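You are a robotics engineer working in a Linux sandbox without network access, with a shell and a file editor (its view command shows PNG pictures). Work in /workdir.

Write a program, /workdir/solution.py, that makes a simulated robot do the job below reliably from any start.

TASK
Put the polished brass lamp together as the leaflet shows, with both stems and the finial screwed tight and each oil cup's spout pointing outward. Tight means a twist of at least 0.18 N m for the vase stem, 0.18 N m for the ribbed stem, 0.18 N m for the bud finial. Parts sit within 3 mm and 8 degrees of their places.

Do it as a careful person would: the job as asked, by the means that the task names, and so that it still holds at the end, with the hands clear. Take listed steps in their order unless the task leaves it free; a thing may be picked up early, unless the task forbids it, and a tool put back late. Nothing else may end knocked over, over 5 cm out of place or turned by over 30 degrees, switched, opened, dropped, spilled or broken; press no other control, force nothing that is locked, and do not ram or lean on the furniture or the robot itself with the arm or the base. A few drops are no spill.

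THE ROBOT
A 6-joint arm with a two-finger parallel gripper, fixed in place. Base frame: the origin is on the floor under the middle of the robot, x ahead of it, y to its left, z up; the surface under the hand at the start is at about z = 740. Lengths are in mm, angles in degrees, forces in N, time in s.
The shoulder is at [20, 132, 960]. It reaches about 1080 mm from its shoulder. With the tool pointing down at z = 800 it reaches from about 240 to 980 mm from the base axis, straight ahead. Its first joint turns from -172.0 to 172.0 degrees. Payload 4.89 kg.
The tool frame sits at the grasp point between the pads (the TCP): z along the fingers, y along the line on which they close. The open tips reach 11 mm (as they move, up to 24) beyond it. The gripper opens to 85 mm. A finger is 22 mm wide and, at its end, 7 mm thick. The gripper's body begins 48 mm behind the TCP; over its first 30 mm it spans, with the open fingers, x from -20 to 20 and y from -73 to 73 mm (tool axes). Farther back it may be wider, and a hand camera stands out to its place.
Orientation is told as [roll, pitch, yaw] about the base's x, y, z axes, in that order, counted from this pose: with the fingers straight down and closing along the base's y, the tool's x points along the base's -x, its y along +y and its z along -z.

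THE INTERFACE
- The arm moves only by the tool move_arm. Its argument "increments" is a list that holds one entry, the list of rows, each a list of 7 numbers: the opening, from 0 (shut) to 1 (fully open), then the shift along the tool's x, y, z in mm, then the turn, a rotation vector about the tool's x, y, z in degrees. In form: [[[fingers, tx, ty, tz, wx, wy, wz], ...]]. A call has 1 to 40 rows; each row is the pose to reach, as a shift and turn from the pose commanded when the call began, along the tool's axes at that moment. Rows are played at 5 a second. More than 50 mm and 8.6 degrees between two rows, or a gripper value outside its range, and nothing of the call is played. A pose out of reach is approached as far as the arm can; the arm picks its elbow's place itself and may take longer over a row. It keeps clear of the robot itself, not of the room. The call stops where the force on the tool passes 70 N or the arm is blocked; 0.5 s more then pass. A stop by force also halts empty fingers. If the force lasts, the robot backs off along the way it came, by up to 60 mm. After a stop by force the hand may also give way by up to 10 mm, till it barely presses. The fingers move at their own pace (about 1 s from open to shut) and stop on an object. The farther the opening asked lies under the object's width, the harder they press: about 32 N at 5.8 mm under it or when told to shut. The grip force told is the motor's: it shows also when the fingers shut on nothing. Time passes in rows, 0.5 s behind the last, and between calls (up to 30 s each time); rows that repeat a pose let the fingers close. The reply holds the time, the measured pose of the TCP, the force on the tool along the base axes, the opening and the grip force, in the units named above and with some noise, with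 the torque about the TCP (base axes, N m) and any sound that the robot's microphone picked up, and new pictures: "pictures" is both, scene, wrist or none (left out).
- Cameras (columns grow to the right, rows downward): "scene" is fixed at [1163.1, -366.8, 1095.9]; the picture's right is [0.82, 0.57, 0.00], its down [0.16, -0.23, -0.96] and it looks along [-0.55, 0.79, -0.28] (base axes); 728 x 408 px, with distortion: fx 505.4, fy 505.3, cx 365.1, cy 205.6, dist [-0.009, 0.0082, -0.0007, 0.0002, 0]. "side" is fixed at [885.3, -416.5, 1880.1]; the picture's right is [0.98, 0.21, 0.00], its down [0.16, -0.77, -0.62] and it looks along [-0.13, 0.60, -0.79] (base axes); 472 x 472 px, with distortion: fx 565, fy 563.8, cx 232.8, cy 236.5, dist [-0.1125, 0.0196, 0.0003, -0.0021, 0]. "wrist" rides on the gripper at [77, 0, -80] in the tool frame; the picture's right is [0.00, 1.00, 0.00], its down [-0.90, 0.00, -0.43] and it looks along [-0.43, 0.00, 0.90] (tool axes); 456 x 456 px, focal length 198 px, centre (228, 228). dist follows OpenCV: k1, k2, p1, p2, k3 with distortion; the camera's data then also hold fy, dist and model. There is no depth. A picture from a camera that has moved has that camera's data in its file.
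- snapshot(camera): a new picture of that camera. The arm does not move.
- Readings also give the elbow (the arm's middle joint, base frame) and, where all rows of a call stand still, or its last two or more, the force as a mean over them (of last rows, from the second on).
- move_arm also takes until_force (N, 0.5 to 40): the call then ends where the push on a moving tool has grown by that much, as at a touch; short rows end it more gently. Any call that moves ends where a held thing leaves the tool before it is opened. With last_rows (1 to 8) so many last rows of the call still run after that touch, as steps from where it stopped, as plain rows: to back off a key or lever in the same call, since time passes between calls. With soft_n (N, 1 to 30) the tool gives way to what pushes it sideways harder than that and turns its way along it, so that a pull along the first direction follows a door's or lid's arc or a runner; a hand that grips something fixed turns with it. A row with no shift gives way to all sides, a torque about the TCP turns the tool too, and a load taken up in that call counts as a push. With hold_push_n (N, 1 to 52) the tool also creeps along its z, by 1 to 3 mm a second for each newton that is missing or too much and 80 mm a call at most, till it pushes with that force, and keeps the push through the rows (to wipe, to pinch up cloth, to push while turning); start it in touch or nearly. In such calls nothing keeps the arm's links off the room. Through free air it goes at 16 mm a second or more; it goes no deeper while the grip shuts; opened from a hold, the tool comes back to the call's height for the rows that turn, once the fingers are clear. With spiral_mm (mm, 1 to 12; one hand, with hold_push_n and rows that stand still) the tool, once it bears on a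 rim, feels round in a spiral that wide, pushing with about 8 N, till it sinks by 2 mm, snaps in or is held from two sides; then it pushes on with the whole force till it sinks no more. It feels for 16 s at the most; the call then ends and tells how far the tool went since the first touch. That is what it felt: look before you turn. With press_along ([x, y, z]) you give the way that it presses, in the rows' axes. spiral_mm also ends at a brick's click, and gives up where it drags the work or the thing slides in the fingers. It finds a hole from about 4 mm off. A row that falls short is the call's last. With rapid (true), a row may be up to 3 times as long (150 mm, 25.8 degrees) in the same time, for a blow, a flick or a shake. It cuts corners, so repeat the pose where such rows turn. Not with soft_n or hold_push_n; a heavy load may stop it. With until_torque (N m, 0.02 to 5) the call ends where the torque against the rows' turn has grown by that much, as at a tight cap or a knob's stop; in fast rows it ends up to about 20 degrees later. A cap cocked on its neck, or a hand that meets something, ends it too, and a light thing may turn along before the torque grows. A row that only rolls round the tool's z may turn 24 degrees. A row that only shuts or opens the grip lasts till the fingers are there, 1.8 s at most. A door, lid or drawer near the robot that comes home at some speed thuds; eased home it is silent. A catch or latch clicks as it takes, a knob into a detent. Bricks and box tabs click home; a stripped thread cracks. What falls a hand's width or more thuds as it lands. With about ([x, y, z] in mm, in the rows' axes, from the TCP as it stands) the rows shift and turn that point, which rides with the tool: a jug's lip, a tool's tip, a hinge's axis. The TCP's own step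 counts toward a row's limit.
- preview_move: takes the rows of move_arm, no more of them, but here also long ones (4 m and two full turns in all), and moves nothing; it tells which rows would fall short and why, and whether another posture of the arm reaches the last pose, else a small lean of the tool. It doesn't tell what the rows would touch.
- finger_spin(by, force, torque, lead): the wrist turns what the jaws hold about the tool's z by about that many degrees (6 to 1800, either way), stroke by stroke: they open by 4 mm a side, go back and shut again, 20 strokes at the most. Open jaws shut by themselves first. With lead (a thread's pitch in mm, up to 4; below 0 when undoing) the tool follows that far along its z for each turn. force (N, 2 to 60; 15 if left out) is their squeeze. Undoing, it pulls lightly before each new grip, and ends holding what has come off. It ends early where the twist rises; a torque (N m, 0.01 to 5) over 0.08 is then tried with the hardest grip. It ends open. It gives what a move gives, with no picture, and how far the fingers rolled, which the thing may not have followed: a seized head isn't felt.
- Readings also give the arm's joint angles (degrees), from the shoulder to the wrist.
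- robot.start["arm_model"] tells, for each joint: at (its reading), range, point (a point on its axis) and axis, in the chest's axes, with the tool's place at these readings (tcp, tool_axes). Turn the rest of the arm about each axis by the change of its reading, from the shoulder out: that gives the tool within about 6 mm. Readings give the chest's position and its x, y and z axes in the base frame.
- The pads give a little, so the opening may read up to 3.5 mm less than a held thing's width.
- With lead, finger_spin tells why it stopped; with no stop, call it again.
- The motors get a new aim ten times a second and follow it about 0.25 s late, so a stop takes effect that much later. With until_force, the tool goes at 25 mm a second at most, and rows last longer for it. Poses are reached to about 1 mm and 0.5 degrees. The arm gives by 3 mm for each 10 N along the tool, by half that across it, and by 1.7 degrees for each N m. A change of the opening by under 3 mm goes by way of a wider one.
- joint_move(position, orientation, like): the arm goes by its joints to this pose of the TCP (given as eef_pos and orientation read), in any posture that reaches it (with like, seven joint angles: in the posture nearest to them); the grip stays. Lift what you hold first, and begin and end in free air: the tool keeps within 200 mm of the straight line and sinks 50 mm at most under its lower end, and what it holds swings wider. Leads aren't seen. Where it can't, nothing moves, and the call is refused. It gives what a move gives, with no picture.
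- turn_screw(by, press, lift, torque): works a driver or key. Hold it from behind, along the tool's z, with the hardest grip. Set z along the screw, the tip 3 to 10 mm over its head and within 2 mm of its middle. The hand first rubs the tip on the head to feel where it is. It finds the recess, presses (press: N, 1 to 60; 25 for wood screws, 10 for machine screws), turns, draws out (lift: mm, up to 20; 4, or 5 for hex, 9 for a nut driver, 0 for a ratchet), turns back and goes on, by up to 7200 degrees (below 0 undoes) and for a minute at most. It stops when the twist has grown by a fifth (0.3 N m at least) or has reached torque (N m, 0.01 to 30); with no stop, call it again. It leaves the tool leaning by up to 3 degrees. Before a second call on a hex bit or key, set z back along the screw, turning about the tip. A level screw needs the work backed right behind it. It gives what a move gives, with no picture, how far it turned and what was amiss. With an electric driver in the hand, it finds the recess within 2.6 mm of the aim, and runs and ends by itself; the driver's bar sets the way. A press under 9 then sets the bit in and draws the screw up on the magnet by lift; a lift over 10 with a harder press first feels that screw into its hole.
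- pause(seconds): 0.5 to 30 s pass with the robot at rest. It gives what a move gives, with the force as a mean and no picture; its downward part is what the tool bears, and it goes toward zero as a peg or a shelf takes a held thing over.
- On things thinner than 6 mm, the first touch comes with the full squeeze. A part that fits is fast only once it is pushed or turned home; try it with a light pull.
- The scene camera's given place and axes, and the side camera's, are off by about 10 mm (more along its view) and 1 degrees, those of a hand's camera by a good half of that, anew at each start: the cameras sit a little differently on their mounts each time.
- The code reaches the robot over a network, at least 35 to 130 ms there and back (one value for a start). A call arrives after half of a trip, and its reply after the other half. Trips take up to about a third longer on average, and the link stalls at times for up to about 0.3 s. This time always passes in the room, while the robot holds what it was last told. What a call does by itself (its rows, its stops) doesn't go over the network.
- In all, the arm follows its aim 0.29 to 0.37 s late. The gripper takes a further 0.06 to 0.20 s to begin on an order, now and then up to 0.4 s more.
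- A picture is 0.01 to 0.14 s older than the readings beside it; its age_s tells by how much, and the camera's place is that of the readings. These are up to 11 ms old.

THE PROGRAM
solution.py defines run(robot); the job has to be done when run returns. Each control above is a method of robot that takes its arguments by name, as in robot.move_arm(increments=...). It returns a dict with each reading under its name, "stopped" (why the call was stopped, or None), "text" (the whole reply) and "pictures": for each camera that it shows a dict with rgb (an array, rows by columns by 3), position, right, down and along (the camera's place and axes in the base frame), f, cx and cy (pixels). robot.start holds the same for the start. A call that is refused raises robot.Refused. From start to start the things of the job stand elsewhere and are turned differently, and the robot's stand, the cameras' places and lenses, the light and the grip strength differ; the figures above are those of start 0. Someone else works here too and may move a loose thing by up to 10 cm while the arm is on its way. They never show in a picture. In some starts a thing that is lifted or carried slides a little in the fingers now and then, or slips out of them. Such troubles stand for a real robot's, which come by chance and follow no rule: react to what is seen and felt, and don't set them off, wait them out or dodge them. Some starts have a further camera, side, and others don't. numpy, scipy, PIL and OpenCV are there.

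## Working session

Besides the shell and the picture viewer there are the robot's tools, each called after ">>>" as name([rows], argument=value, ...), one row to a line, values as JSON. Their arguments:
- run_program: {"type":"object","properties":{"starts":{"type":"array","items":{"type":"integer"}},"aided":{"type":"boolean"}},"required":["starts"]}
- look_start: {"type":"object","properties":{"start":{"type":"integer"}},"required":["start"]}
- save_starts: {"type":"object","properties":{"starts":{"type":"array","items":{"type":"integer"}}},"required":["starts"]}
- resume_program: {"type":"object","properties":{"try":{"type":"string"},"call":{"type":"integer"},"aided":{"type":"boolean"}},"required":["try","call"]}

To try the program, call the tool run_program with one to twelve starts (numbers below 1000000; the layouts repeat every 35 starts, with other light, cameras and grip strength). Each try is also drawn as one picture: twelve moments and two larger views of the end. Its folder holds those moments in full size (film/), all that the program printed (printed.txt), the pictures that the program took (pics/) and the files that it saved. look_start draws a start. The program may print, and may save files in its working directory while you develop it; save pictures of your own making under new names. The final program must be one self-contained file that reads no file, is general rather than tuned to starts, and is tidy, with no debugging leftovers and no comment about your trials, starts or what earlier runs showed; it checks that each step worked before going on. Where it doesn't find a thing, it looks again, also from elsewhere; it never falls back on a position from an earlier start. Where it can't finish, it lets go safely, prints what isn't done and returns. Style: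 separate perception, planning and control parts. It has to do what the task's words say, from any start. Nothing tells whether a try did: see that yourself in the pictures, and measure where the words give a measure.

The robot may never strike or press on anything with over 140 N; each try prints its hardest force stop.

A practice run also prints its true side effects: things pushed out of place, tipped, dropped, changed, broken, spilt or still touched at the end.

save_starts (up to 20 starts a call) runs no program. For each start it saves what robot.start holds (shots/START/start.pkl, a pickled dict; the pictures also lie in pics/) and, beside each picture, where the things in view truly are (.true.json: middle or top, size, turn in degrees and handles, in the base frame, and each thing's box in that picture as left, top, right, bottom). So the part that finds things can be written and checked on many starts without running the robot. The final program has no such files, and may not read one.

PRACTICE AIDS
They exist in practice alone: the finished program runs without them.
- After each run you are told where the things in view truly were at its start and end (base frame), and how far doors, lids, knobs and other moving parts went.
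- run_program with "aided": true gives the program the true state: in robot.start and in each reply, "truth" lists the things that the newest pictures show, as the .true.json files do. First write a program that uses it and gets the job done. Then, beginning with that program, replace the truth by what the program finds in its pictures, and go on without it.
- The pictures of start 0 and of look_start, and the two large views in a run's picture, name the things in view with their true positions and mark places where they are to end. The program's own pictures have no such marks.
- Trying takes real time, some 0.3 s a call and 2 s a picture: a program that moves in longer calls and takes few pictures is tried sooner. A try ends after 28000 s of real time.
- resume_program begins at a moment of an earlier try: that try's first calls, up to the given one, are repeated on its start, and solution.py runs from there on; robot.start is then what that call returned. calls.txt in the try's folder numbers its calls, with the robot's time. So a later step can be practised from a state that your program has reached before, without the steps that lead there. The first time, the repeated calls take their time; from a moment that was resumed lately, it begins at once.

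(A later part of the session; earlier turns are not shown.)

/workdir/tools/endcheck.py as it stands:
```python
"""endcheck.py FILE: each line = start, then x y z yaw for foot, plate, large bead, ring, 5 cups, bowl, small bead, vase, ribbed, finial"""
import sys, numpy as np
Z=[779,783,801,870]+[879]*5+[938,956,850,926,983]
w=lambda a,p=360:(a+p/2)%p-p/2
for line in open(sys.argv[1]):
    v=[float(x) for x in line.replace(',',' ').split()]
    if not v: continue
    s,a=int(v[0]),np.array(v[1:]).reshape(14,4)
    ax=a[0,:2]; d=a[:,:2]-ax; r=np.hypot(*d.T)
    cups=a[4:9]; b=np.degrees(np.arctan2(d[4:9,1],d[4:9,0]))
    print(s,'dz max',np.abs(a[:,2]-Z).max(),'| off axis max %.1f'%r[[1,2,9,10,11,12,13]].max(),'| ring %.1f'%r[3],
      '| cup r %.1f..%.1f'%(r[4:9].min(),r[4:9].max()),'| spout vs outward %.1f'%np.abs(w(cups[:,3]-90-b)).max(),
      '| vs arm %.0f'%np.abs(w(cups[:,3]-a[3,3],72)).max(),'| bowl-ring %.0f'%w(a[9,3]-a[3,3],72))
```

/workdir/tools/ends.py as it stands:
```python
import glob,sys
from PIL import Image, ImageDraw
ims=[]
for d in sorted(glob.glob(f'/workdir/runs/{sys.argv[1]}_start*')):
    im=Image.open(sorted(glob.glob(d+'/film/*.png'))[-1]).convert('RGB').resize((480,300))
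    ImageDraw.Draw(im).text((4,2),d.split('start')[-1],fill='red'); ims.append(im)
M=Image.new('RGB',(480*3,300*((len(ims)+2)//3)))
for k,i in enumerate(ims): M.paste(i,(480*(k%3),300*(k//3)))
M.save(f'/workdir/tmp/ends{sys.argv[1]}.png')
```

View /workdir/tmp/ends045.png

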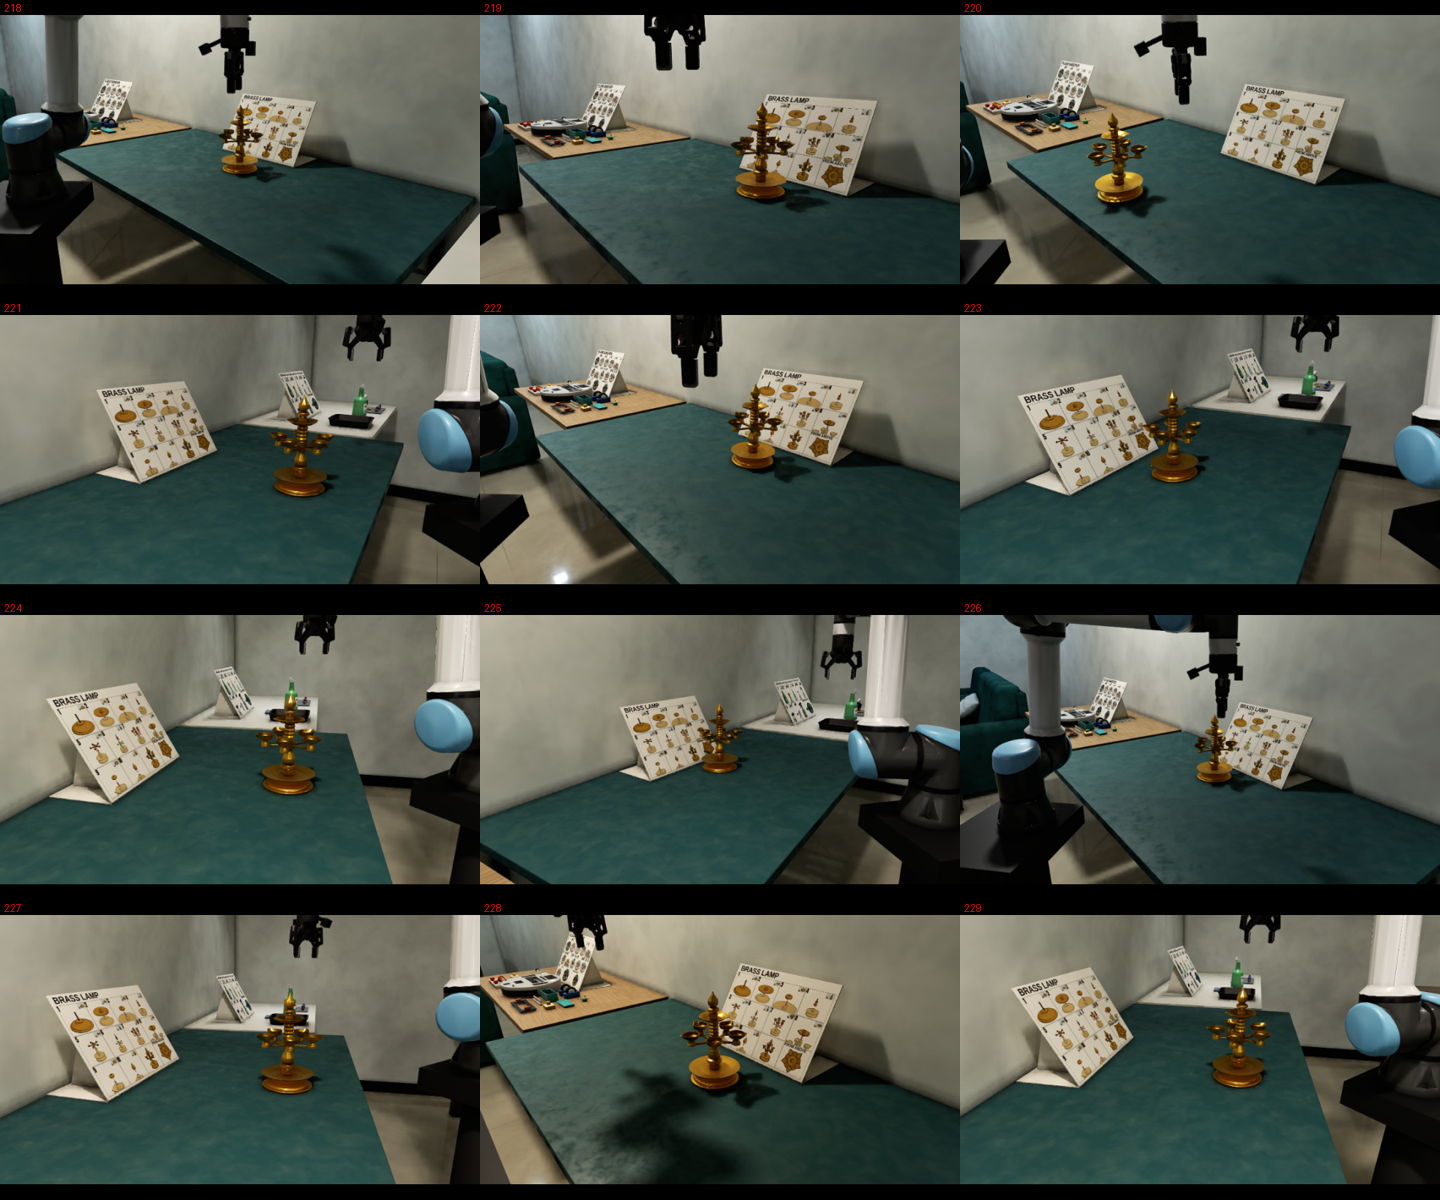

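>>> run_program(starts=[230,231,232,233,234,235,236,237,238,239,240])

```text
start 230: the program ran to its end; ended at 1311 s after 408 calls; force stops 0; side effects: none; picture: runs/046_start230/film.png
truly, at the start (base frame, mm): lamp foot middle [551.0, -19.0, 779.0], turned -6.0 degrees; drip plate middle [687.0, 230.0, 751.0], turned 80.0 degrees; large bead middle [708.0, 98.0, 747.0], turned -1.0 degrees; five-armed ring middle [1044.0, 341.0, 751.0], turned 164.0 degrees; oil cup middle [634.0, -366.0, 754.0], turned -134.0 degrees; oil cup middle [973.0, -343.0, 754.0], turned 11.0 degrees; oil cup middle [563.0, -212.0, 754.0], turned -32.0 degrees; oil cup middle [843.0, -181.0, 754.0], turned 83.0 degrees; oil cup middle [759.0, -265.0, 754.0], turned -17.0 degrees; lipped bowl middle [844.0, 4.0, 752.0], turned 53.0 degrees; small bead middle [706.0, 32.0, 746.0], turned -56.0 degrees; vase stem middle [716.0, 359.0, 781.0], turned -113.0 degrees; ribbed stem middle [830.0, 129.0, 785.0], turned 115.0 degrees; bud finial middle [637.0, -199.0, 761.0], turned 0.0 degrees
truly, at the end (base frame, mm): lamp foot middle [551.0, -19.0, 779.0], turned -6.0 degrees; drip plate middle [551.0, -19.0, 783.0], turned 51.0 degrees; large bead middle [551.0, -20.0, 801.0], turned -12.0 degrees; five-armed ring middle [557.0, -18.0, 870.0], turned 107.0 degrees; oil cup middle [485.0, 3.0, 879.0], turned -109.0 degrees; oil cup middle [553.0, 51.0, 879.0], turned 179.0 degrees; oil cup middle [509.0, -76.0, 879.0], turned -38.0 degrees; oil cup middle [619.0, 1.0, 879.0], turned 107.0 degrees; oil cup middle [592.0, -77.0, 879.0], turned 35.0 degrees; lipped bowl middle [550.0, -19.0, 938.0], turned 38.0 degrees; small bead middle [550.0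, -19.0, 956.0], turned -62.0 degrees; vase stem middle [551.0, -19.0, 850.0], turned 179.0 degrees; ribbed stem middle [551.0, -19.0, 926.0], turned 72.0 degrees; bud finial middle [551.0, -19.0, 983.0], turned -25.0 degrees
The vase stem is screwed down to 0.50 N m.
The ribbed stem is screwed down to 0.50 N m.
Looking again: the small bead did not come to its seat
The bud finial is screwed down to 0.50 N m.
The lamp is together.

start 231: the program ran to its end; ended at 1451 s after 479 calls; force stops 0; side effects: none; picture: runs/046_start231/film.png
truly, at the start (base frame, mm): lamp foot middle [589.0, 593.0, 779.0], turned 129.0 degrees; drip plate middle [192.0, 523.0, 751.0], turned -45.0 degrees; large bead middle [200.0, 721.0, 747.0], turned 92.0 degrees; five-armed ring middle [444.0, 751.0, 751.0], turned -53.0 degrees; oil cup middle [786.0, 394.0, 754.0], turned 156.0 degrees; oil cup middle [481.0, 485.0, 754.0], turned -22.0 degrees; oil cup middle [653.0, 452.0, 754.0], turned -139.0 degrees; oil cup middle [379.0, 496.0, 754.0], turned 36.0 degrees; oil cup middle [508.0, 373.0, 754.0], turned 43.0 degrees; lipped bowl middle [727.0, 272.0, 752.0], turned -166.0 degrees; small bead middle [894.0, 211.0, 746.0], turned 29.0 degrees; vase stem middle [367.0, 888.0, 781.0], turned 10.0 degrees; ribbed stem middle [274.0, 836.0, 785.0], turned -102.0 degrees; bud finial middle [679.0, 128.0, 761.0], turned -29.0 degrees
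truly, at the end (base frame, mm): lamp foot middle [490.0, 621.0, 779.0], turned 118.0 degrees; drip plate middle [490.0, 622.0, 783.0], turned -79.0 degrees; large bead middle [490.0, 622.0, 801.0], turned 51.0 degrees; five-armed ring middle [485.0, 619.0, 870.0], turned -59.0 degrees; oil cup middle [517.0, 686.0, 879.0], turned 157.0 degrees; oil cup middle [506.0, 553.0, 879.0], turned 17.0 degrees; oil cup middle [430.0, 585.0, 879.0], turned -57.0 degrees; oil cup middle [560.0, 615.0, 879.0], turned 85.0 degrees; oil cup middle [437.0, 668.0, 879.0], turned -133.0 degrees; lipped bowl middle [491.0, 621.0, 938.0], turned -140.0 degrees; small bead middle [491.0, 621.0, 956.0], turned 40.0 degrees; vase stem middle [490.0, 621.0, 850.0], turned -47.0 degrees; ribbed stem middle [490.0, 621.0, 926.0], turned -159.0 degrees; bud finial middle [490.0, 621.0, 983.0], turned 175.0 degrees
Looking again: something has been moved near the oil cup
The vase stem is screwed down to 0.50 N m.
The ribbed stem is screwed down to 0.50 N m.
Looking again: the bud finial did not come to its seat
Looking again: the part has slipped in the fingers, or out of them
The bud finial is screwed down to 0.44 N m.
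The lamp is together.

start 232: the program ran to its end; ended at 1192 s after 380 calls; force stops 0; side effects: none; picture: runs/046_start232/film.png
truly, at the start (base frame, mm): lamp foot middle [662.0, 588.0, 779.0], turned -70.0 degrees; drip plate middle [371.0, 574.0, 751.0], turned 126.0 degrees; large bead middle [148.0, 488.0, 747.0], turned -96.0 degrees; five-armed ring middle [436.0, 783.0, 751.0], turned -35.0 degrees; oil cup middle [445.0, 461.0, 754.0], turned -62.0 degrees; oil cup middle [748.0, 144.0, 754.0], turned 111.0 degrees; oil cup middle [782.0, 392.0, 754.0], turned -77.0 degrees; oil cup middle [482.0, 315.0, 754.0], turned -21.0 degrees; oil cup middle [580.0, 152.0, 754.0], turned 165.0 degrees; lipped bowl middle [656.0, 322.0, 752.0], turned 7.0 degrees; small bead middle [935.0, 486.0, 746.0], turned 153.0 degrees; vase stem middle [177.0, 754.0, 781.0], turned 102.0 degrees; ribbed stem middle [488.0, 897.0, 785.0], turned -42.0 degrees; bud finial middle [592.0, 397.0, 761.0], turned 39.0 degrees
truly, at the end (base frame, mm): lamp foot middle [656.0, 582.0, 779.0], turned -70.0 degrees; drip plate middle [655.0, 582.0, 783.0], turned 115.0 degrees; large bead middle [656.0, 582.0, 801.0], turned -126.0 degrees; five-armed ring middle [650.0, 579.0, 870.0], turned -58.0 degrees; oil cup middle [601.0, 628.0, 879.0], turned -129.0 degrees; oil cup middle [726.0, 578.0, 879.0], turned 87.0 degrees; oil cup middle [596.0, 545.0, 879.0], turned -57.0 degrees; oil cup middle [673.0, 514.0, 879.0], turned 14.0 degrees; oil cup middle [681.0, 648.0, 879.0], turned 158.0 degrees; lipped bowl middle [656.0, 582.0, 938.0], turned 19.0 degrees; small bead middle [656.0, 582.0, 956.0], turned 165.0 degrees; vase stem middle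 [656.0, 582.0, 850.0], turned 35.0 degrees; ribbed stem middle [656.0, 582.0, 926.0], turned -144.0 degrees; bud finial middle [656.0, 582.0, 983.0], turned 16.0 degrees
The vase stem is screwed down to 0.50 N m.
The ribbed stem is screwed down to 0.50 N m.
The bud finial is screwed down to 0.50 N m.
The lamp is together.

start 233: the program ran to its end; ended at 1194 s after 380 calls; force stops 0; side effects: none; picture: runs/046_start233/film.png
truly, at the start (base frame, mm): lamp foot middle [709.0, 137.0, 779.0], turned -92.0 degrees; drip plate middle [478.0, 130.0, 751.0], turned 134.0 degrees; large bead middle [490.0, 303.0, 747.0], turned 62.0 degrees; five-armed ring middle [743.0, 346.0, 751.0], turned -55.0 degrees; oil cup middle [459.0, -117.0, 754.0], turned 136.0 degrees; oil cup middle [544.0, -283.0, 754.0], turned -153.0 degrees; oil cup middle [859.0, -330.0, 754.0], turned 25.0 degrees; oil cup middle [658.0, 19.0, 754.0], turned -6.0 degrees; oil cup middle [912.0, -138.0, 754.0], turned 131.0 degrees; lipped bowl middle [754.0, -19.0, 752.0], turned -100.0 degrees; small bead middle [586.0, -147.0, 746.0], turned 4.0 degrees; vase stem middle [574.0, 581.0, 781.0], turned -53.0 degrees; ribbed stem middle [775.0, 501.0, 785.0], turned -138.0 degrees; bud finial middle [609.0, -62.0, 761.0], turned -161.0 degrees
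truly, at the end (base frame, mm): lamp foot middle [710.0, 137.0, 779.0], turned -92.0 degrees; drip plate middle [710.0, 137.0, 783.0], turned 134.0 degrees; large bead middle [710.0, 137.0, 801.0], turned 40.0 degrees; five-armed ring middle [703.0, 137.0, 870.0], turned -88.0 degrees; oil cup middle [765.0, 181.0, 879.0], turned 127.0 degrees; oil cup middle [686.0, 204.0, 879.0], turned -160.0 degrees; oil cup middle [768.0, 98.0, 879.0], turned 55.0 degrees; oil cup middle [639.0, 135.0, 879.0], turned -88.0 degrees; oil cup middle [690.0, 70.0, 879.0], turned -17.0 degrees; lipped bowl middle [709.0, 138.0, 938.0], turned -85.0 degrees; small bead middle [709.0, 138.0, 956.0], turned 34.0 degrees; vase stem middle [710.0, 137.0, 850.0], turned -119.0 degrees; ribbed stem middle [710.0, 137.0, 926.0], turned 168.0 degrees; bud finial middle [710.0, 137.0, 983.0], turned -175.0 degrees
The vase stem is screwed down to 0.50 N m.
The ribbed stem is screwed down to 0.50 N m.
The bud finial is screwed down to 0.50 N m.
The lamp is together.

start 234: the program ran to its end; ended at 1200 s after 408 calls; force stops 0; side effects: none; picture: runs/046_start234/film.png
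truly, at the start (base frame, mm): lamp foot middle [563.0, 469.0, 779.0], turned 20.0 degrees; drip plate middle [267.0, 540.0, 751.0], turned -42.0 degrees; large bead middle [156.0, 679.0, 747.0], turned -6.0 degrees; five-armed ring middle [455.0, 642.0, 751.0], turned -56.0 degrees; oil cup middle [680.0, 127.0, 754.0], turned 28.0 degrees; oil cup middle [522.0, 266.0, 754.0], turned 149.0 degrees; oil cup middle [475.0, 123.0, 754.0], turned -64.0 degrees; oil cup middle [336.0, 407.0, 754.0], turned -50.0 degrees; oil cup middle [624.0, 70.0, 754.0], turned 147.0 degrees; lipped bowl middle [833.0, 232.0, 752.0], turned 35.0 degrees; small bead middle [574.0, 207.0, 746.0], turned -60.0 degrees; vase stem middle [123.0, 606.0, 781.0], turned 158.0 degrees; ribbed stem middle [352.0, 750.0, 785.0], turned 98.0 degrees; bud finial middle [893.0, 423.0, 761.0], turned 91.0 degrees
truly, at the end (base frame, mm): lamp foot middle [490.0, 456.0, 779.0], turned 19.0 degrees; drip plate middle [489.0, 456.0, 783.0], turned -48.0 degrees; large bead middle [490.0, 456.0, 801.0], turned -46.0 degrees; five-armed ring middle [485.0, 452.0, 870.0], turned -58.0 degrees; oil cup middle [560.0, 451.0, 879.0], turned 86.0 degrees; oil cup middle [436.0, 500.0, 879.0], turned -130.0 degrees; oil cup middle [431.0, 418.0, 879.0], turned -57.0 degrees; oil cup middle [508.0, 388.0, 879.0], turned 14.0 degrees; oil cup middle [516.0, 521.0, 879.0], turned 158.0 degrees; lipped bowl middle [490.0, 456.0, 938.0], turned 91.0 degrees; small bead middle [490.0, 455.0, 956.0], turned -31.0 degrees; vase stem middle [490.0, 456.0, 850.0], turned 94.0 degrees; ribbed stem middle [490.0, 456.0, 926.0], turned 51.0 degrees; bud finial middle [490.0, 456.0, 983.0], turned 76.0 degrees
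Looking again: the drip plate did not come to its seat
The vase stem is screwed down to 0.50 N m.
The ribbed stem is screwed down to 0.50 N m.
The bud finial is screwed down to 0.50 N m.
The lamp is together.

start 235: the program ran to its end; ended at 1297 s after 411 calls; force stops 0; side effects: none; picture: runs/046_start235/film.png
truly, at the start (base frame, mm): lamp foot middle [501.0, 488.0, 779.0], turned 42.0 degrees; drip plate middle [332.0, 632.0, 751.0], turned -44.0 degrees; large bead middle [433.0, 933.0, 747.0], turned 20.0 degrees; five-armed ring middle [538.0, 727.0, 751.0], turned -52.0 degrees; oil cup middle [731.0, 428.0, 754.0], turned -75.0 degrees; oil cup middle [590.0, 341.0, 754.0], turned 96.0 degrees; oil cup middle [618.0, 548.0, 754.0], turned -32.0 degrees; oil cup middle [711.0, 597.0, 754.0], turned 129.0 degrees; oil cup middle [981.0, 334.0, 754.0], turned 165.0 degrees; lipped bowl middle [897.0, 413.0, 752.0], turned -31.0 degrees; small bead middle [779.0, 237.0, 746.0], turned 65.0 degrees; vase stem middle [219.0, 748.0, 781.0], turned 48.0 degrees; ribbed stem middle [364.0, 459.0, 785.0], turned -14.0 degrees; bud finial middle [848.0, 233.0, 761.0], turned 146.0 degrees
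truly, at the end (base frame, mm): lamp foot middle [501.0, 487.0, 779.0], turned 42.0 degrees; drip plate middle [501.0, 488.0, 783.0], turned -64.0 degrees; large bead middle [502.0, 488.0, 801.0], turned -7.0 degrees; five-armed ring middle [497.0, 484.0, 870.0], turned -55.0 degrees; oil cup middle [445.0, 530.0, 879.0], turned -127.0 degrees; oil cup middle [572.0, 487.0, 879.0], turned 90.0 degrees; oil cup middle [444.0, 447.0, 879.0], turned -55.0 degrees; oil cup middle [522.0, 421.0, 879.0], turned 17.0 degrees; oil cup middle [524.0, 555.0, 879.0], turned 160.0 degrees; lipped bowl middle [501.0, 487.0, 938.0], turned 21.0 degrees; small bead middle [501.0, 488.0, 956.0], turned 94.0 degrees; vase stem middle [501.0, 487.0, 850.0], turned -2.0 degrees; ribbed stem middle [501.0, 487.0, 926.0], turned -46.0 degrees; bud finial middle [501.0, 487.0, 983.0], turned 150.0 degrees
The vase stem is screwed down to 0.50 N m.
The ribbed stem is screwed down to 0.50 N m.
The bud finial is screwed down to 0.40 N m.
The lamp is together.

start 236: the program ran to its end; ended at 1273 s after 418 calls; force stops 0; side effects: none; picture: runs/046_start236/film.png
truly, at the start (base frame, mm): lamp foot middle [651.0, 481.0, 779.0], turned 45.0 degrees; drip plate middle [308.0, 510.0, 751.0], turned 5.0 degrees; large bead middle [371.0, 888.0, 747.0], turned 20.0 degrees; five-armed ring middle [484.0, 667.0, 751.0], turned 131.0 degrees; oil cup middle [473.0, 380.0, 754.0], turned 61.0 degrees; oil cup middle [615.0, 232.0, 754.0], turned 121.0 degrees; oil cup middle [544.0, 157.0, 754.0], turned 179.0 degrees; oil cup middle [819.0, 287.0, 754.0], turned 36.0 degrees; oil cup middle [533.0, 291.0, 754.0], turned 117.0 degrees; lipped bowl middle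 [943.0, 241.0, 752.0], turned 176.0 degrees; small bead middle [689.0, 363.0, 746.0], turned 78.0 degrees; vase stem middle [308.0, 832.0, 781.0], turned 157.0 degrees; ribbed stem middle [216.0, 615.0, 785.0], turned -53.0 degrees; bud finial middle [772.0, 401.0, 761.0], turned -98.0 degrees
truly, at the end (base frame, mm): lamp foot middle [651.0, 481.0, 779.0], turned 44.0 degrees; drip plate middle [652.0, 480.0, 783.0], turned -14.0 degrees; large bead middle [651.0, 481.0, 801.0], turned -14.0 degrees; five-armed ring middle [658.0, 480.0, 870.0], turned 82.0 degrees; oil cup middle [665.0, 412.0, 879.0], turned 10.0 degrees; oil cup middle [682.0, 544.0, 879.0], turned 154.0 degrees; oil cup middle [601.0, 529.0, 879.0], turned -134.0 degrees; oil cup middle [721.0, 471.0, 879.0], turned 82.0 degrees; oil cup middle [590.0, 447.0, 879.0], turned -62.0 degrees; lipped bowl middle [652.0, 482.0, 938.0], turned -128.0 degrees; small bead middle [651.0, 481.0, 956.0], turned 81.0 degrees; vase stem middle [651.0, 481.0, 850.0], turned 94.0 degrees; ribbed stem middle [651.0, 481.0, 926.0], turned -107.0 degrees; bud finial middle [651.0, 481.0, 983.0], turned -122.0 degrees
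The vase stem is screwed down to 0.50 N m.
The ribbed stem is screwed down to 0.50 N m.
The bud finial is screwed down to 0.47 N m.
The lamp is together.

start 237: the program ran to its end; ended at 2116 s after 617 calls; force stops 0; side effects: none; picture: runs/046_start237/film.png
truly, at the start (base frame, mm): lamp foot middle [605.0, 500.0, 779.0], turned 43.0 degrees; drip plate middle [331.0, 454.0, 751.0], turned 132.0 degrees; large bead middle [229.0, 838.0, 747.0], turned 127.0 degrees; five-armed ring middle [490.0, 680.0, 751.0], turned 82.0 degrees; oil cup middle [681.0, 403.0, 754.0], turned -40.0 degrees; oil cup middle [470.0, 275.0, 754.0], turned 49.0 degrees; oil cup middle [847.0, 183.0, 754.0], turned -30.0 degrees; oil cup middle [470.0, 397.0, 754.0], turned -86.0 degrees; oil cup middle [602.0, 171.0, 754.0], turned -171.0 degrees; lipped bowl middle [807.0, 372.0, 752.0], turned -92.0 degrees; small bead middle [932.0, 156.0, 746.0], turned -125.0 degrees; vase stem middle [428.0, 889.0, 781.0], turned 91.0 degrees; ribbed stem middle [694.0, 637.0, 785.0], turned 94.0 degrees; bud finial middle [888.0, 452.0, 761.0], turned -140.0 degrees
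truly, at the end (base frame, mm): lamp foot middle [604.0, 498.0, 779.0], turned 39.0 degrees; drip plate middle [604.0, 498.0, 783.0], turned 117.0 degrees; large bead middle [604.0, 498.0, 801.0], turned 83.0 degrees; five-armed ring middle [610.0, 497.0, 870.0], turned 79.0 degrees; oil cup middle [540.0, 468.0, 879.0], turned -62.0 degrees; oil cup middle [672.0, 485.0, 879.0], turned 79.0 degrees; oil cup middle [613.0, 428.0, 879.0], turned 8.0 degrees; oil cup middle [556.0, 549.0, 879.0], turned -137.0 degrees; oil cup middle [638.0, 560.0, 879.0], turned 152.0 degrees; lipped bowl middle [603.0, 498.0, 938.0], turned -63.0 degrees; small bead middle [603.0, 497.0, 956.0], turned -97.0 degrees; vase stem middle [604.0, 498.0, 850.0], turned 34.0 degrees; ribbed stem middle [604.0, 498.0, 926.0], turned 60.0 degrees; bud finial middle [604.0, 498.0, 983.0], turned -159.0 degrees
The vase stem is screwed down to 0.42 N m.
The ribbed stem is screwed down to 0.38 N m.
Looking again: the oil cup is not under the hand
Looking again: the part has slipped in the fingers, or out of them
Looking again: the part has slipped in the fingers, or out of them
Looking again: the bud finial did not come tight
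Looking again: the bud finial did not come tight
Looking again: the bud finial did not come tight
The bud finial is screwed down to 0.27 N m.
The lamp is together.

start 238: the program ran to its end; ended at 1270 s after 432 calls; force stops 0; side effects: none; picture: runs/046_start238/film.png
truly, at the start (base frame, mm): lamp foot middle [236.0, 399.0, 779.0], turned 56.0 degrees; drip plate middle [449.0, 301.0, 751.0], turned -41.0 degrees; large bead middle [323.0, 503.0, 747.0], turned -173.0 degrees; five-armed ring middle [88.0, 659.0, 751.0], turned 66.0 degrees; oil cup middle [583.0, 209.0, 754.0], turned -35.0 degrees; oil cup middle [688.0, 64.0, 754.0], turned -103.0 degrees; oil cup middle [872.0, 154.0, 754.0], turned -122.0 degrees; oil cup middle [564.0, 477.0, 754.0], turned -45.0 degrees; oil cup middle [920.0, 290.0, 754.0], turned -176.0 degrees; lipped bowl middle [750.0, 283.0, 752.0], turned -54.0 degrees; small bead middle [750.0, 139.0, 746.0], turned -137.0 degrees; vase stem middle [350.0, 639.0, 781.0], turned -98.0 degrees; ribbed stem middle [489.0, 458.0, 785.0], turned -53.0 degrees; bud finial middle [691.0, 224.0, 761.0], turned -167.0 degrees
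truly, at the end (base frame, mm): lamp foot middle [238.0, 405.0, 779.0], turned 56.0 degrees; drip plate middle [239.0, 405.0, 783.0], turned -12.0 degrees; large bead middle [239.0, 404.0, 801.0], turned -172.0 degrees; five-armed ring middle [241.0, 399.0, 870.0], turned 32.0 degrees; oil cup middle [276.0, 345.0, 879.0], turned 32.0 degrees; oil cup middle [173.0, 432.0, 879.0], turned -112.0 degrees; oil cup middle [244.0, 475.0, 879.0], turned 176.0 degrees; oil cup middle [192.0, 351.0, 879.0], turned -40.0 degrees; oil cup middle [307.0, 421.0, 879.0], turned 104.0 degrees; lipped bowl middle [238.0, 405.0, 938.0], turned -37.0 degrees; small bead middle [238.0, 404.0, 956.0], turned -88.0 degrees; vase stem middle [238.0, 405.0, 850.0], turned -128.0 degrees; ribbed stem middle [238.0, 405.0, 926.0], turned -63.0 degrees; bud finial middle [238.0, 405.0, 983.0], turned -157.0 degrees
The vase stem is screwed down to 0.50 N m.
The ribbed stem is screwed down to 0.50 N m.
Looking again: the part has slipped in the fingers, or out of them
The bud finial is screwed down to 0.45 N m.
The lamp is together.

start 239: the program ran to its end; ended at 1205 s after 390 calls; force stops 0; side effects: none; picture: runs/046_start239/film.png
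truly, at the start (base frame, mm): lamp foot middle [687.0, 491.0, 779.0], turned 110.0 degrees; drip plate middle [248.0, 510.0, 751.0], turned -25.0 degrees; large bead middle [565.0, 397.0, 747.0], turned 3.0 degrees; five-armed ring middle [513.0, 646.0, 751.0], turned 97.0 degrees; oil cup middle [599.0, 218.0, 754.0], turned -77.0 degrees; oil cup middle [657.0, 158.0, 754.0], turned -176.0 degrees; oil cup middle [939.0, 24.0, 754.0], turned -53.0 degrees; oil cup middle [684.0, 283.0, 754.0], turned -144.0 degrees; oil cup middle [1041.0, 118.0, 754.0], turned -44.0 degrees; lipped bowl middle [818.0, 352.0, 752.0], turned -81.0 degrees; small bead middle [953.0, 273.0, 746.0], turned -4.0 degrees; vase stem middle [325.0, 698.0, 781.0], turned 95.0 degrees; ribbed stem middle [440.0, 787.0, 785.0], turned 44.0 degrees; bud finial middle [1011.0, 443.0, 761.0], turned 124.0 degrees
truly, at the end (base frame, mm): lamp foot middle [687.0, 491.0, 779.0], turned 110.0 degrees; drip plate middle [687.0, 492.0, 783.0], turned -54.0 degrees; large bead middle [687.0, 492.0, 801.0], turned 3.0 degrees; five-armed ring middle [693.0, 490.0, 870.0], turned 82.0 degrees; oil cup middle [625.0, 458.0, 879.0], turned -62.0 degrees; oil cup middle [717.0, 554.0, 879.0], turned 154.0 degrees; oil cup middle [699.0, 422.0, 879.0], turned 10.0 degrees; oil cup middle [636.0, 539.0, 879.0], turned -135.0 degrees; oil cup middle [756.0, 481.0, 879.0], turned 82.0 degrees; lipped bowl middle [688.0, 491.0, 938.0], turned -59.0 degrees; small bead middle [688.0, 491.0, 956.0], turned 13.0 degrees; vase stem middle [687.0, 491.0, 850.0], turned 36.0 degrees; ribbed stem middle [687.0, 491.0, 926.0], turned -13.0 degrees; bud finial middle [687.0, 491.0, 983.0], turned 95.0 degrees
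The vase stem is screwed down to 0.50 N m.
The ribbed stem is screwed down to 0.50 N m.
The bud finial is screwed down to 0.50 N m.
The lamp is together.

start 240: the program ran to its end; ended at 1442 s after 444 calls; force stops 0; side effects: none; picture: runs/046_start240/film.png
truly, at the start (base frame, mm): lamp foot middle [717.0, 574.0, 779.0], turned 27.0 degrees; drip plate middle [307.0, 485.0, 751.0], turned -118.0 degrees; large bead middle [337.0, 692.0, 747.0], turned -131.0 degrees; five-armed ring middle [529.0, 663.0, 751.0], turned -47.0 degrees; oil cup middle [591.0, 335.0, 754.0], turned 134.0 degrees; oil cup middle [486.0, 524.0, 754.0], turned 78.0 degrees; oil cup middle [821.0, 276.0, 754.0], turned -95.0 degrees; oil cup middle [889.0, 143.0, 754.0], turned -102.0 degrees; oil cup middle [660.0, 207.0, 754.0], turned -128.0 degrees; lipped bowl middle [801.0, 433.0, 752.0], turned -51.0 degrees; small bead middle [945.0, 404.0, 746.0], turned -15.0 degrees; vase stem middle [400.0, 612.0, 781.0], turned -130.0 degrees; ribbed stem middle [428.0, 760.0, 785.0], turned 165.0 degrees; bud finial middle [863.0, 543.0, 761.0], turned -127.0 degrees
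truly, at the end (base frame, mm): lamp foot middle [686.0, 547.0, 779.0], turned 26.0 degrees; drip plate middle [687.0, 547.0, 783.0], turned -139.0 degrees; large bead middle [687.0, 547.0, 801.0], turned -161.0 degrees; five-armed ring middle [681.0, 544.0, 870.0], turned -60.0 degrees; oil cup middle [701.0, 478.0, 879.0], turned 11.0 degrees; oil cup middle [756.0, 539.0, 879.0], turned 83.0 degrees; oil cup middle [626.0, 512.0, 879.0], turned -59.0 degrees; oil cup middle [635.0, 595.0, 879.0], turned -132.0 degrees; oil cup middle [715.0, 611.0, 879.0], turned 156.0 degrees; lipped bowl middle [686.0, 546.0, 938.0], turned -60.0 degrees; small bead middle [686.0, 546.0, 956.0], turned -4.0 degrees; vase stem middle [686.0, 547.0, 850.0], turned -167.0 degrees; ribbed stem middle [686.0, 547.0, 926.0], turned 123.0 degrees; bud finial middle [686.0, 547.0, 983.0], turned 176.0 degrees
The vase stem is screwed down to 0.42 N m.
The ribbed stem is screwed down to 0.42 N m.
Looking again: the oil cup is not under the hand
Looking again: the part has slipped in the fingers, or out of them
The bud finial is screwed down to 0.35 N m.
The lamp is together.
```

```bash
cd /workdir && cmp solution.py tmp/solution_044.py && echo "solution.py unchanged" && cat > tmp/end046.txt <<'EOF'
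230 551 -19 779 -6 551 -19 783 51 551 -20 801 -12 557 -18 870 107 485 3 879 -109 553 51 879 179 509 -76 879 -38 619 1 879 107 592 -77 879 35 550 -19 938 38 550 -19 956 -62 551 -19 850 179 551 -19 926 72 551 -19 983 -25
231 490 621 779 118 490 622 783 -79 490 622 801 51 485 619 870 -59 517 686 879 157 506 553 879 17 430 585 879 -57 560 615 879 85 437 668 879 -133 491 621 938 -140 491 621 956 40 490 621 850 -47 490 621 926 -159 490 621 983 175
232 656 582 779 -70 655 582 783 115 656 582 801 -126 650 579 870 -58 601 628 879 -129 726 578 879 87 596 545 879 -57 673 514 879 14 681 648 879 158 656 582 938 19 656 582 956 165 656 582 850 35 656 582 926 -144 656 582 983 16
233 710 137 779 -92 710 137 783 134 710 137 801 40 703 137 870 -88 765 181 879 127 686 204 879 -160 768 98 879 55 639 135 879 -88 690 70 879 -17 709 138 938 -85 709 138 956 34 710 137 850 -119 710 137 926 168 710 137 983 -175
234 490 456 779 19 489 456 783 -48 490 456 801 -46 485 452 870 -58 560 451 879 86 436 500 879 -130 431 418 879 -57 508 388 879 14 516 521 879 158 490 456 938 91 490 455 956 -31 490 456 850 94 490 456 926 51 490 456 983 76
235 501 487 779 42 501 488 783 -64 502 488 801 -7 497 484 870 -55 445 530 879 -127 572 487 879 90 444 447 879 -55 522 421 879 17 524 555 879 160 501 487 938 21 501 488 956 94 501 487 850 -2 501 487 926 -46 501 487 983 150
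236 651 481 779 44 652 480 783 -14 651 481 801 -14 658 480 870 82 665 412 879 10 682 544 879 154 601 529 879 -134 721 471 879 82 590 447 879 -62 652 482 938 -128 651 481 956 81 651 481 850 94 651 481 926 -107 651 481 983 -122
237 604 498 779 39 604 498 783 117 604 498 801 83 610 497 870 79 540 468 879 -62 672 485 879 79 613 428 879 8 556 549 879 -137 638 560 879 152 603 498 938 -63 603 497 956 -97 604 498 850 34 604 498 926 60 604 498 983 -159
238 238 405 779 56 239 405 783 -12 239 404 801 -172 241 399 870 32 276 345 879 32 173 432 879 -112 244 475 879 176 192 351 879 -40 307 421 879 104 238 405 938 -37 238 404 956 -88 238 405 850 -128 238 405 926 -63 238 405 983 -157
239 687 491 779 110 687 492 783 -54 687 492 801 3 693 490 870 82 625 458 879 -62 717 554 879 154 699 422 879 10 636 539 879 -135 756 481 879 82 688 491 938 -59 688 491 956 13 687 491 850 36 687 491 926 -13 687 491 983 95
240 686 547 779 26 687 547 783 -139 687 547 801 -161 681 544 870 -60 701 478 879 11 756 539 879 83 626 512 879 -59 635 595 879 -132 715 611 879 156 686 546 938 -60 686 546 956 -4 686 547 850 -167 686 547 926 123 686 547 983 176
EOF
python tools/endcheck.py tmp/end046.txt; python tools/ends.py 046; ls runs/046_start237; grep -n "finger_spin" runs/046_start237/calls.txt | cut -c1-260 | tail -30; ls dev tmp | head -150 | tr '\n' ' '
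```

```text
solution.py unchanged
230 dz max 0.0 | off axis max 1.0 | ring 6.1 | cup r 69.6..71.0 | spout vs outward 1.6 | vs arm 1 | bowl-ring 3
231 dz max 0.0 | off axis max 1.0 | ring 5.4 | cup r 69.9..70.8 | spout vs outward 3.8 | vs arm 4 | bowl-ring -9
232 dz max 0.0 | off axis max 1.0 | ring 6.7 | cup r 70.1..71.7 | spout vs outward 1.3 | vs arm 1 | bowl-ring 5
233 dz max 0.0 | off axis max 1.4 | ring 7.0 | cup r 69.9..71.2 | spout vs outward 1.7 | vs arm 1 | bowl-ring 3
234 dz max 0.0 | off axis max 1.0 | ring 6.4 | cup r 69.7..70.3 | spout vs outward 0.8 | vs arm 1 | bowl-ring 5
235 dz max 0.0 | off axis max 1.4 | ring 5.0 | cup r 69.3..71.8 | spout vs outward 1.3 | vs arm 1 | bowl-ring 4
236 dz max 0.0 | off axis max 1.4 | ring 7.1 | cup r 69.3..70.7 | spout vs outward 1.5 | vs arm 0 | bowl-ring 6
237 dz max 0.0 | off axis max 1.4 | ring 6.1 | cup r 69.2..70.7 | spout vs outward 2.9 | vs arm 3 | bowl-ring 2
238 dz max 0.0 | off axis max 1.4 | ring 6.7 | cup r 70.3..71.0 | spout vs outward 0.9 | vs arm 0 | bowl-ring 3
239 dz max 0.0 | off axis max 1.0 | ring 6.1 | cup r 69.7..70.2 | spout vs outward 1.7 | vs arm 1 | bowl-ring 3
240 dz max 0.0 | off axis max 1.0 | ring 5.8 | cup r 69.5..70.6 | spout vs outward 1.3 | vs arm 1 | bowl-ring 0
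calls.txt
film
film.png
pics
printed.txt
solution.py
147:147 383.3 s finger_spin
148:148 449.3 s finger_spin
195:195 610.5 s finger_spin
196:196 679.8 s finger_spin
197:197 751.5 s finger_spin
200:200 795.7 s finger_spin
201:201 815.5 s finger_spin
202:202 835.0 s finger_spin
495:495 1506.5 s finger_spin
496:496 1570.2 s finger_spin
497:497 1619.5 s finger_spin
498:498 1639.4 s finger_spin
499:499 1668.2 s finger_spin
531:531 1775.5 s finger_spin
533:533 1796.4 s finger_spin
534:534 1825.5 s finger_spin
562:562 1901.2 s finger_spin
563:563 1920.6 s finger_spin
565:565 1941.5 s finger_spin
596:596 2028.1 s finger_spin
597:597 2048.8 s finger_spin
598:598 2078.2 s finger_spin
dev: base.py cal1.py debug.py ex1.py ex2.py ex3.py ex4.py ex5.py fit2.py lib.py mk_worlds.py mock.py shapefit.py t_crown.py t_kin.py unw.py vis.py x_drop.py x_faults.py x_insert.py x_over.py x_probe.py x_quiet.py x_slide.py x_survey.py x_tight.py x_tip.py x_trace.py x_twist.py  tmp: a.png box.png box.py box2.py e035.txt e037.txt e040.txt e041.txt end027.txt end028.txt end044.txt end045.txt end046.txt ends027.png ends028.png ends035.png ends037.png ends039.png ends040.png ends041.png ends042.png ends044.png ends045.png ends046.png endstate.py f154.png far.py grip.png ins.txt look16.py look16b.py m005.npy m1.png m1.txt m2.png m2.txt m3.txt m_a.txt m_b.txt m_c.txt mc_foot.py near.py new_plan.py sol_ctx2.py solution_027.py solution_035.py solution_040.py solution_041.py solution_043_candidate.py solution_044.py src_ctx2 src_ctx3 src_ctx4 src_pretidy src_run026 src_run035 src_run040 src_run041 src_run044 t.py t1.py t165.py t165b.py t170.py t173.py t2.py t205.py t205b.py t3.py t4.py t5.py t_edge.py t_late.py t_late2.py t_reach.py t_spans.py t_turn.py turn.pkl v1.py v2.py v3.py w165.png w170.png w173.png w205.png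 worlds.pkl 
```

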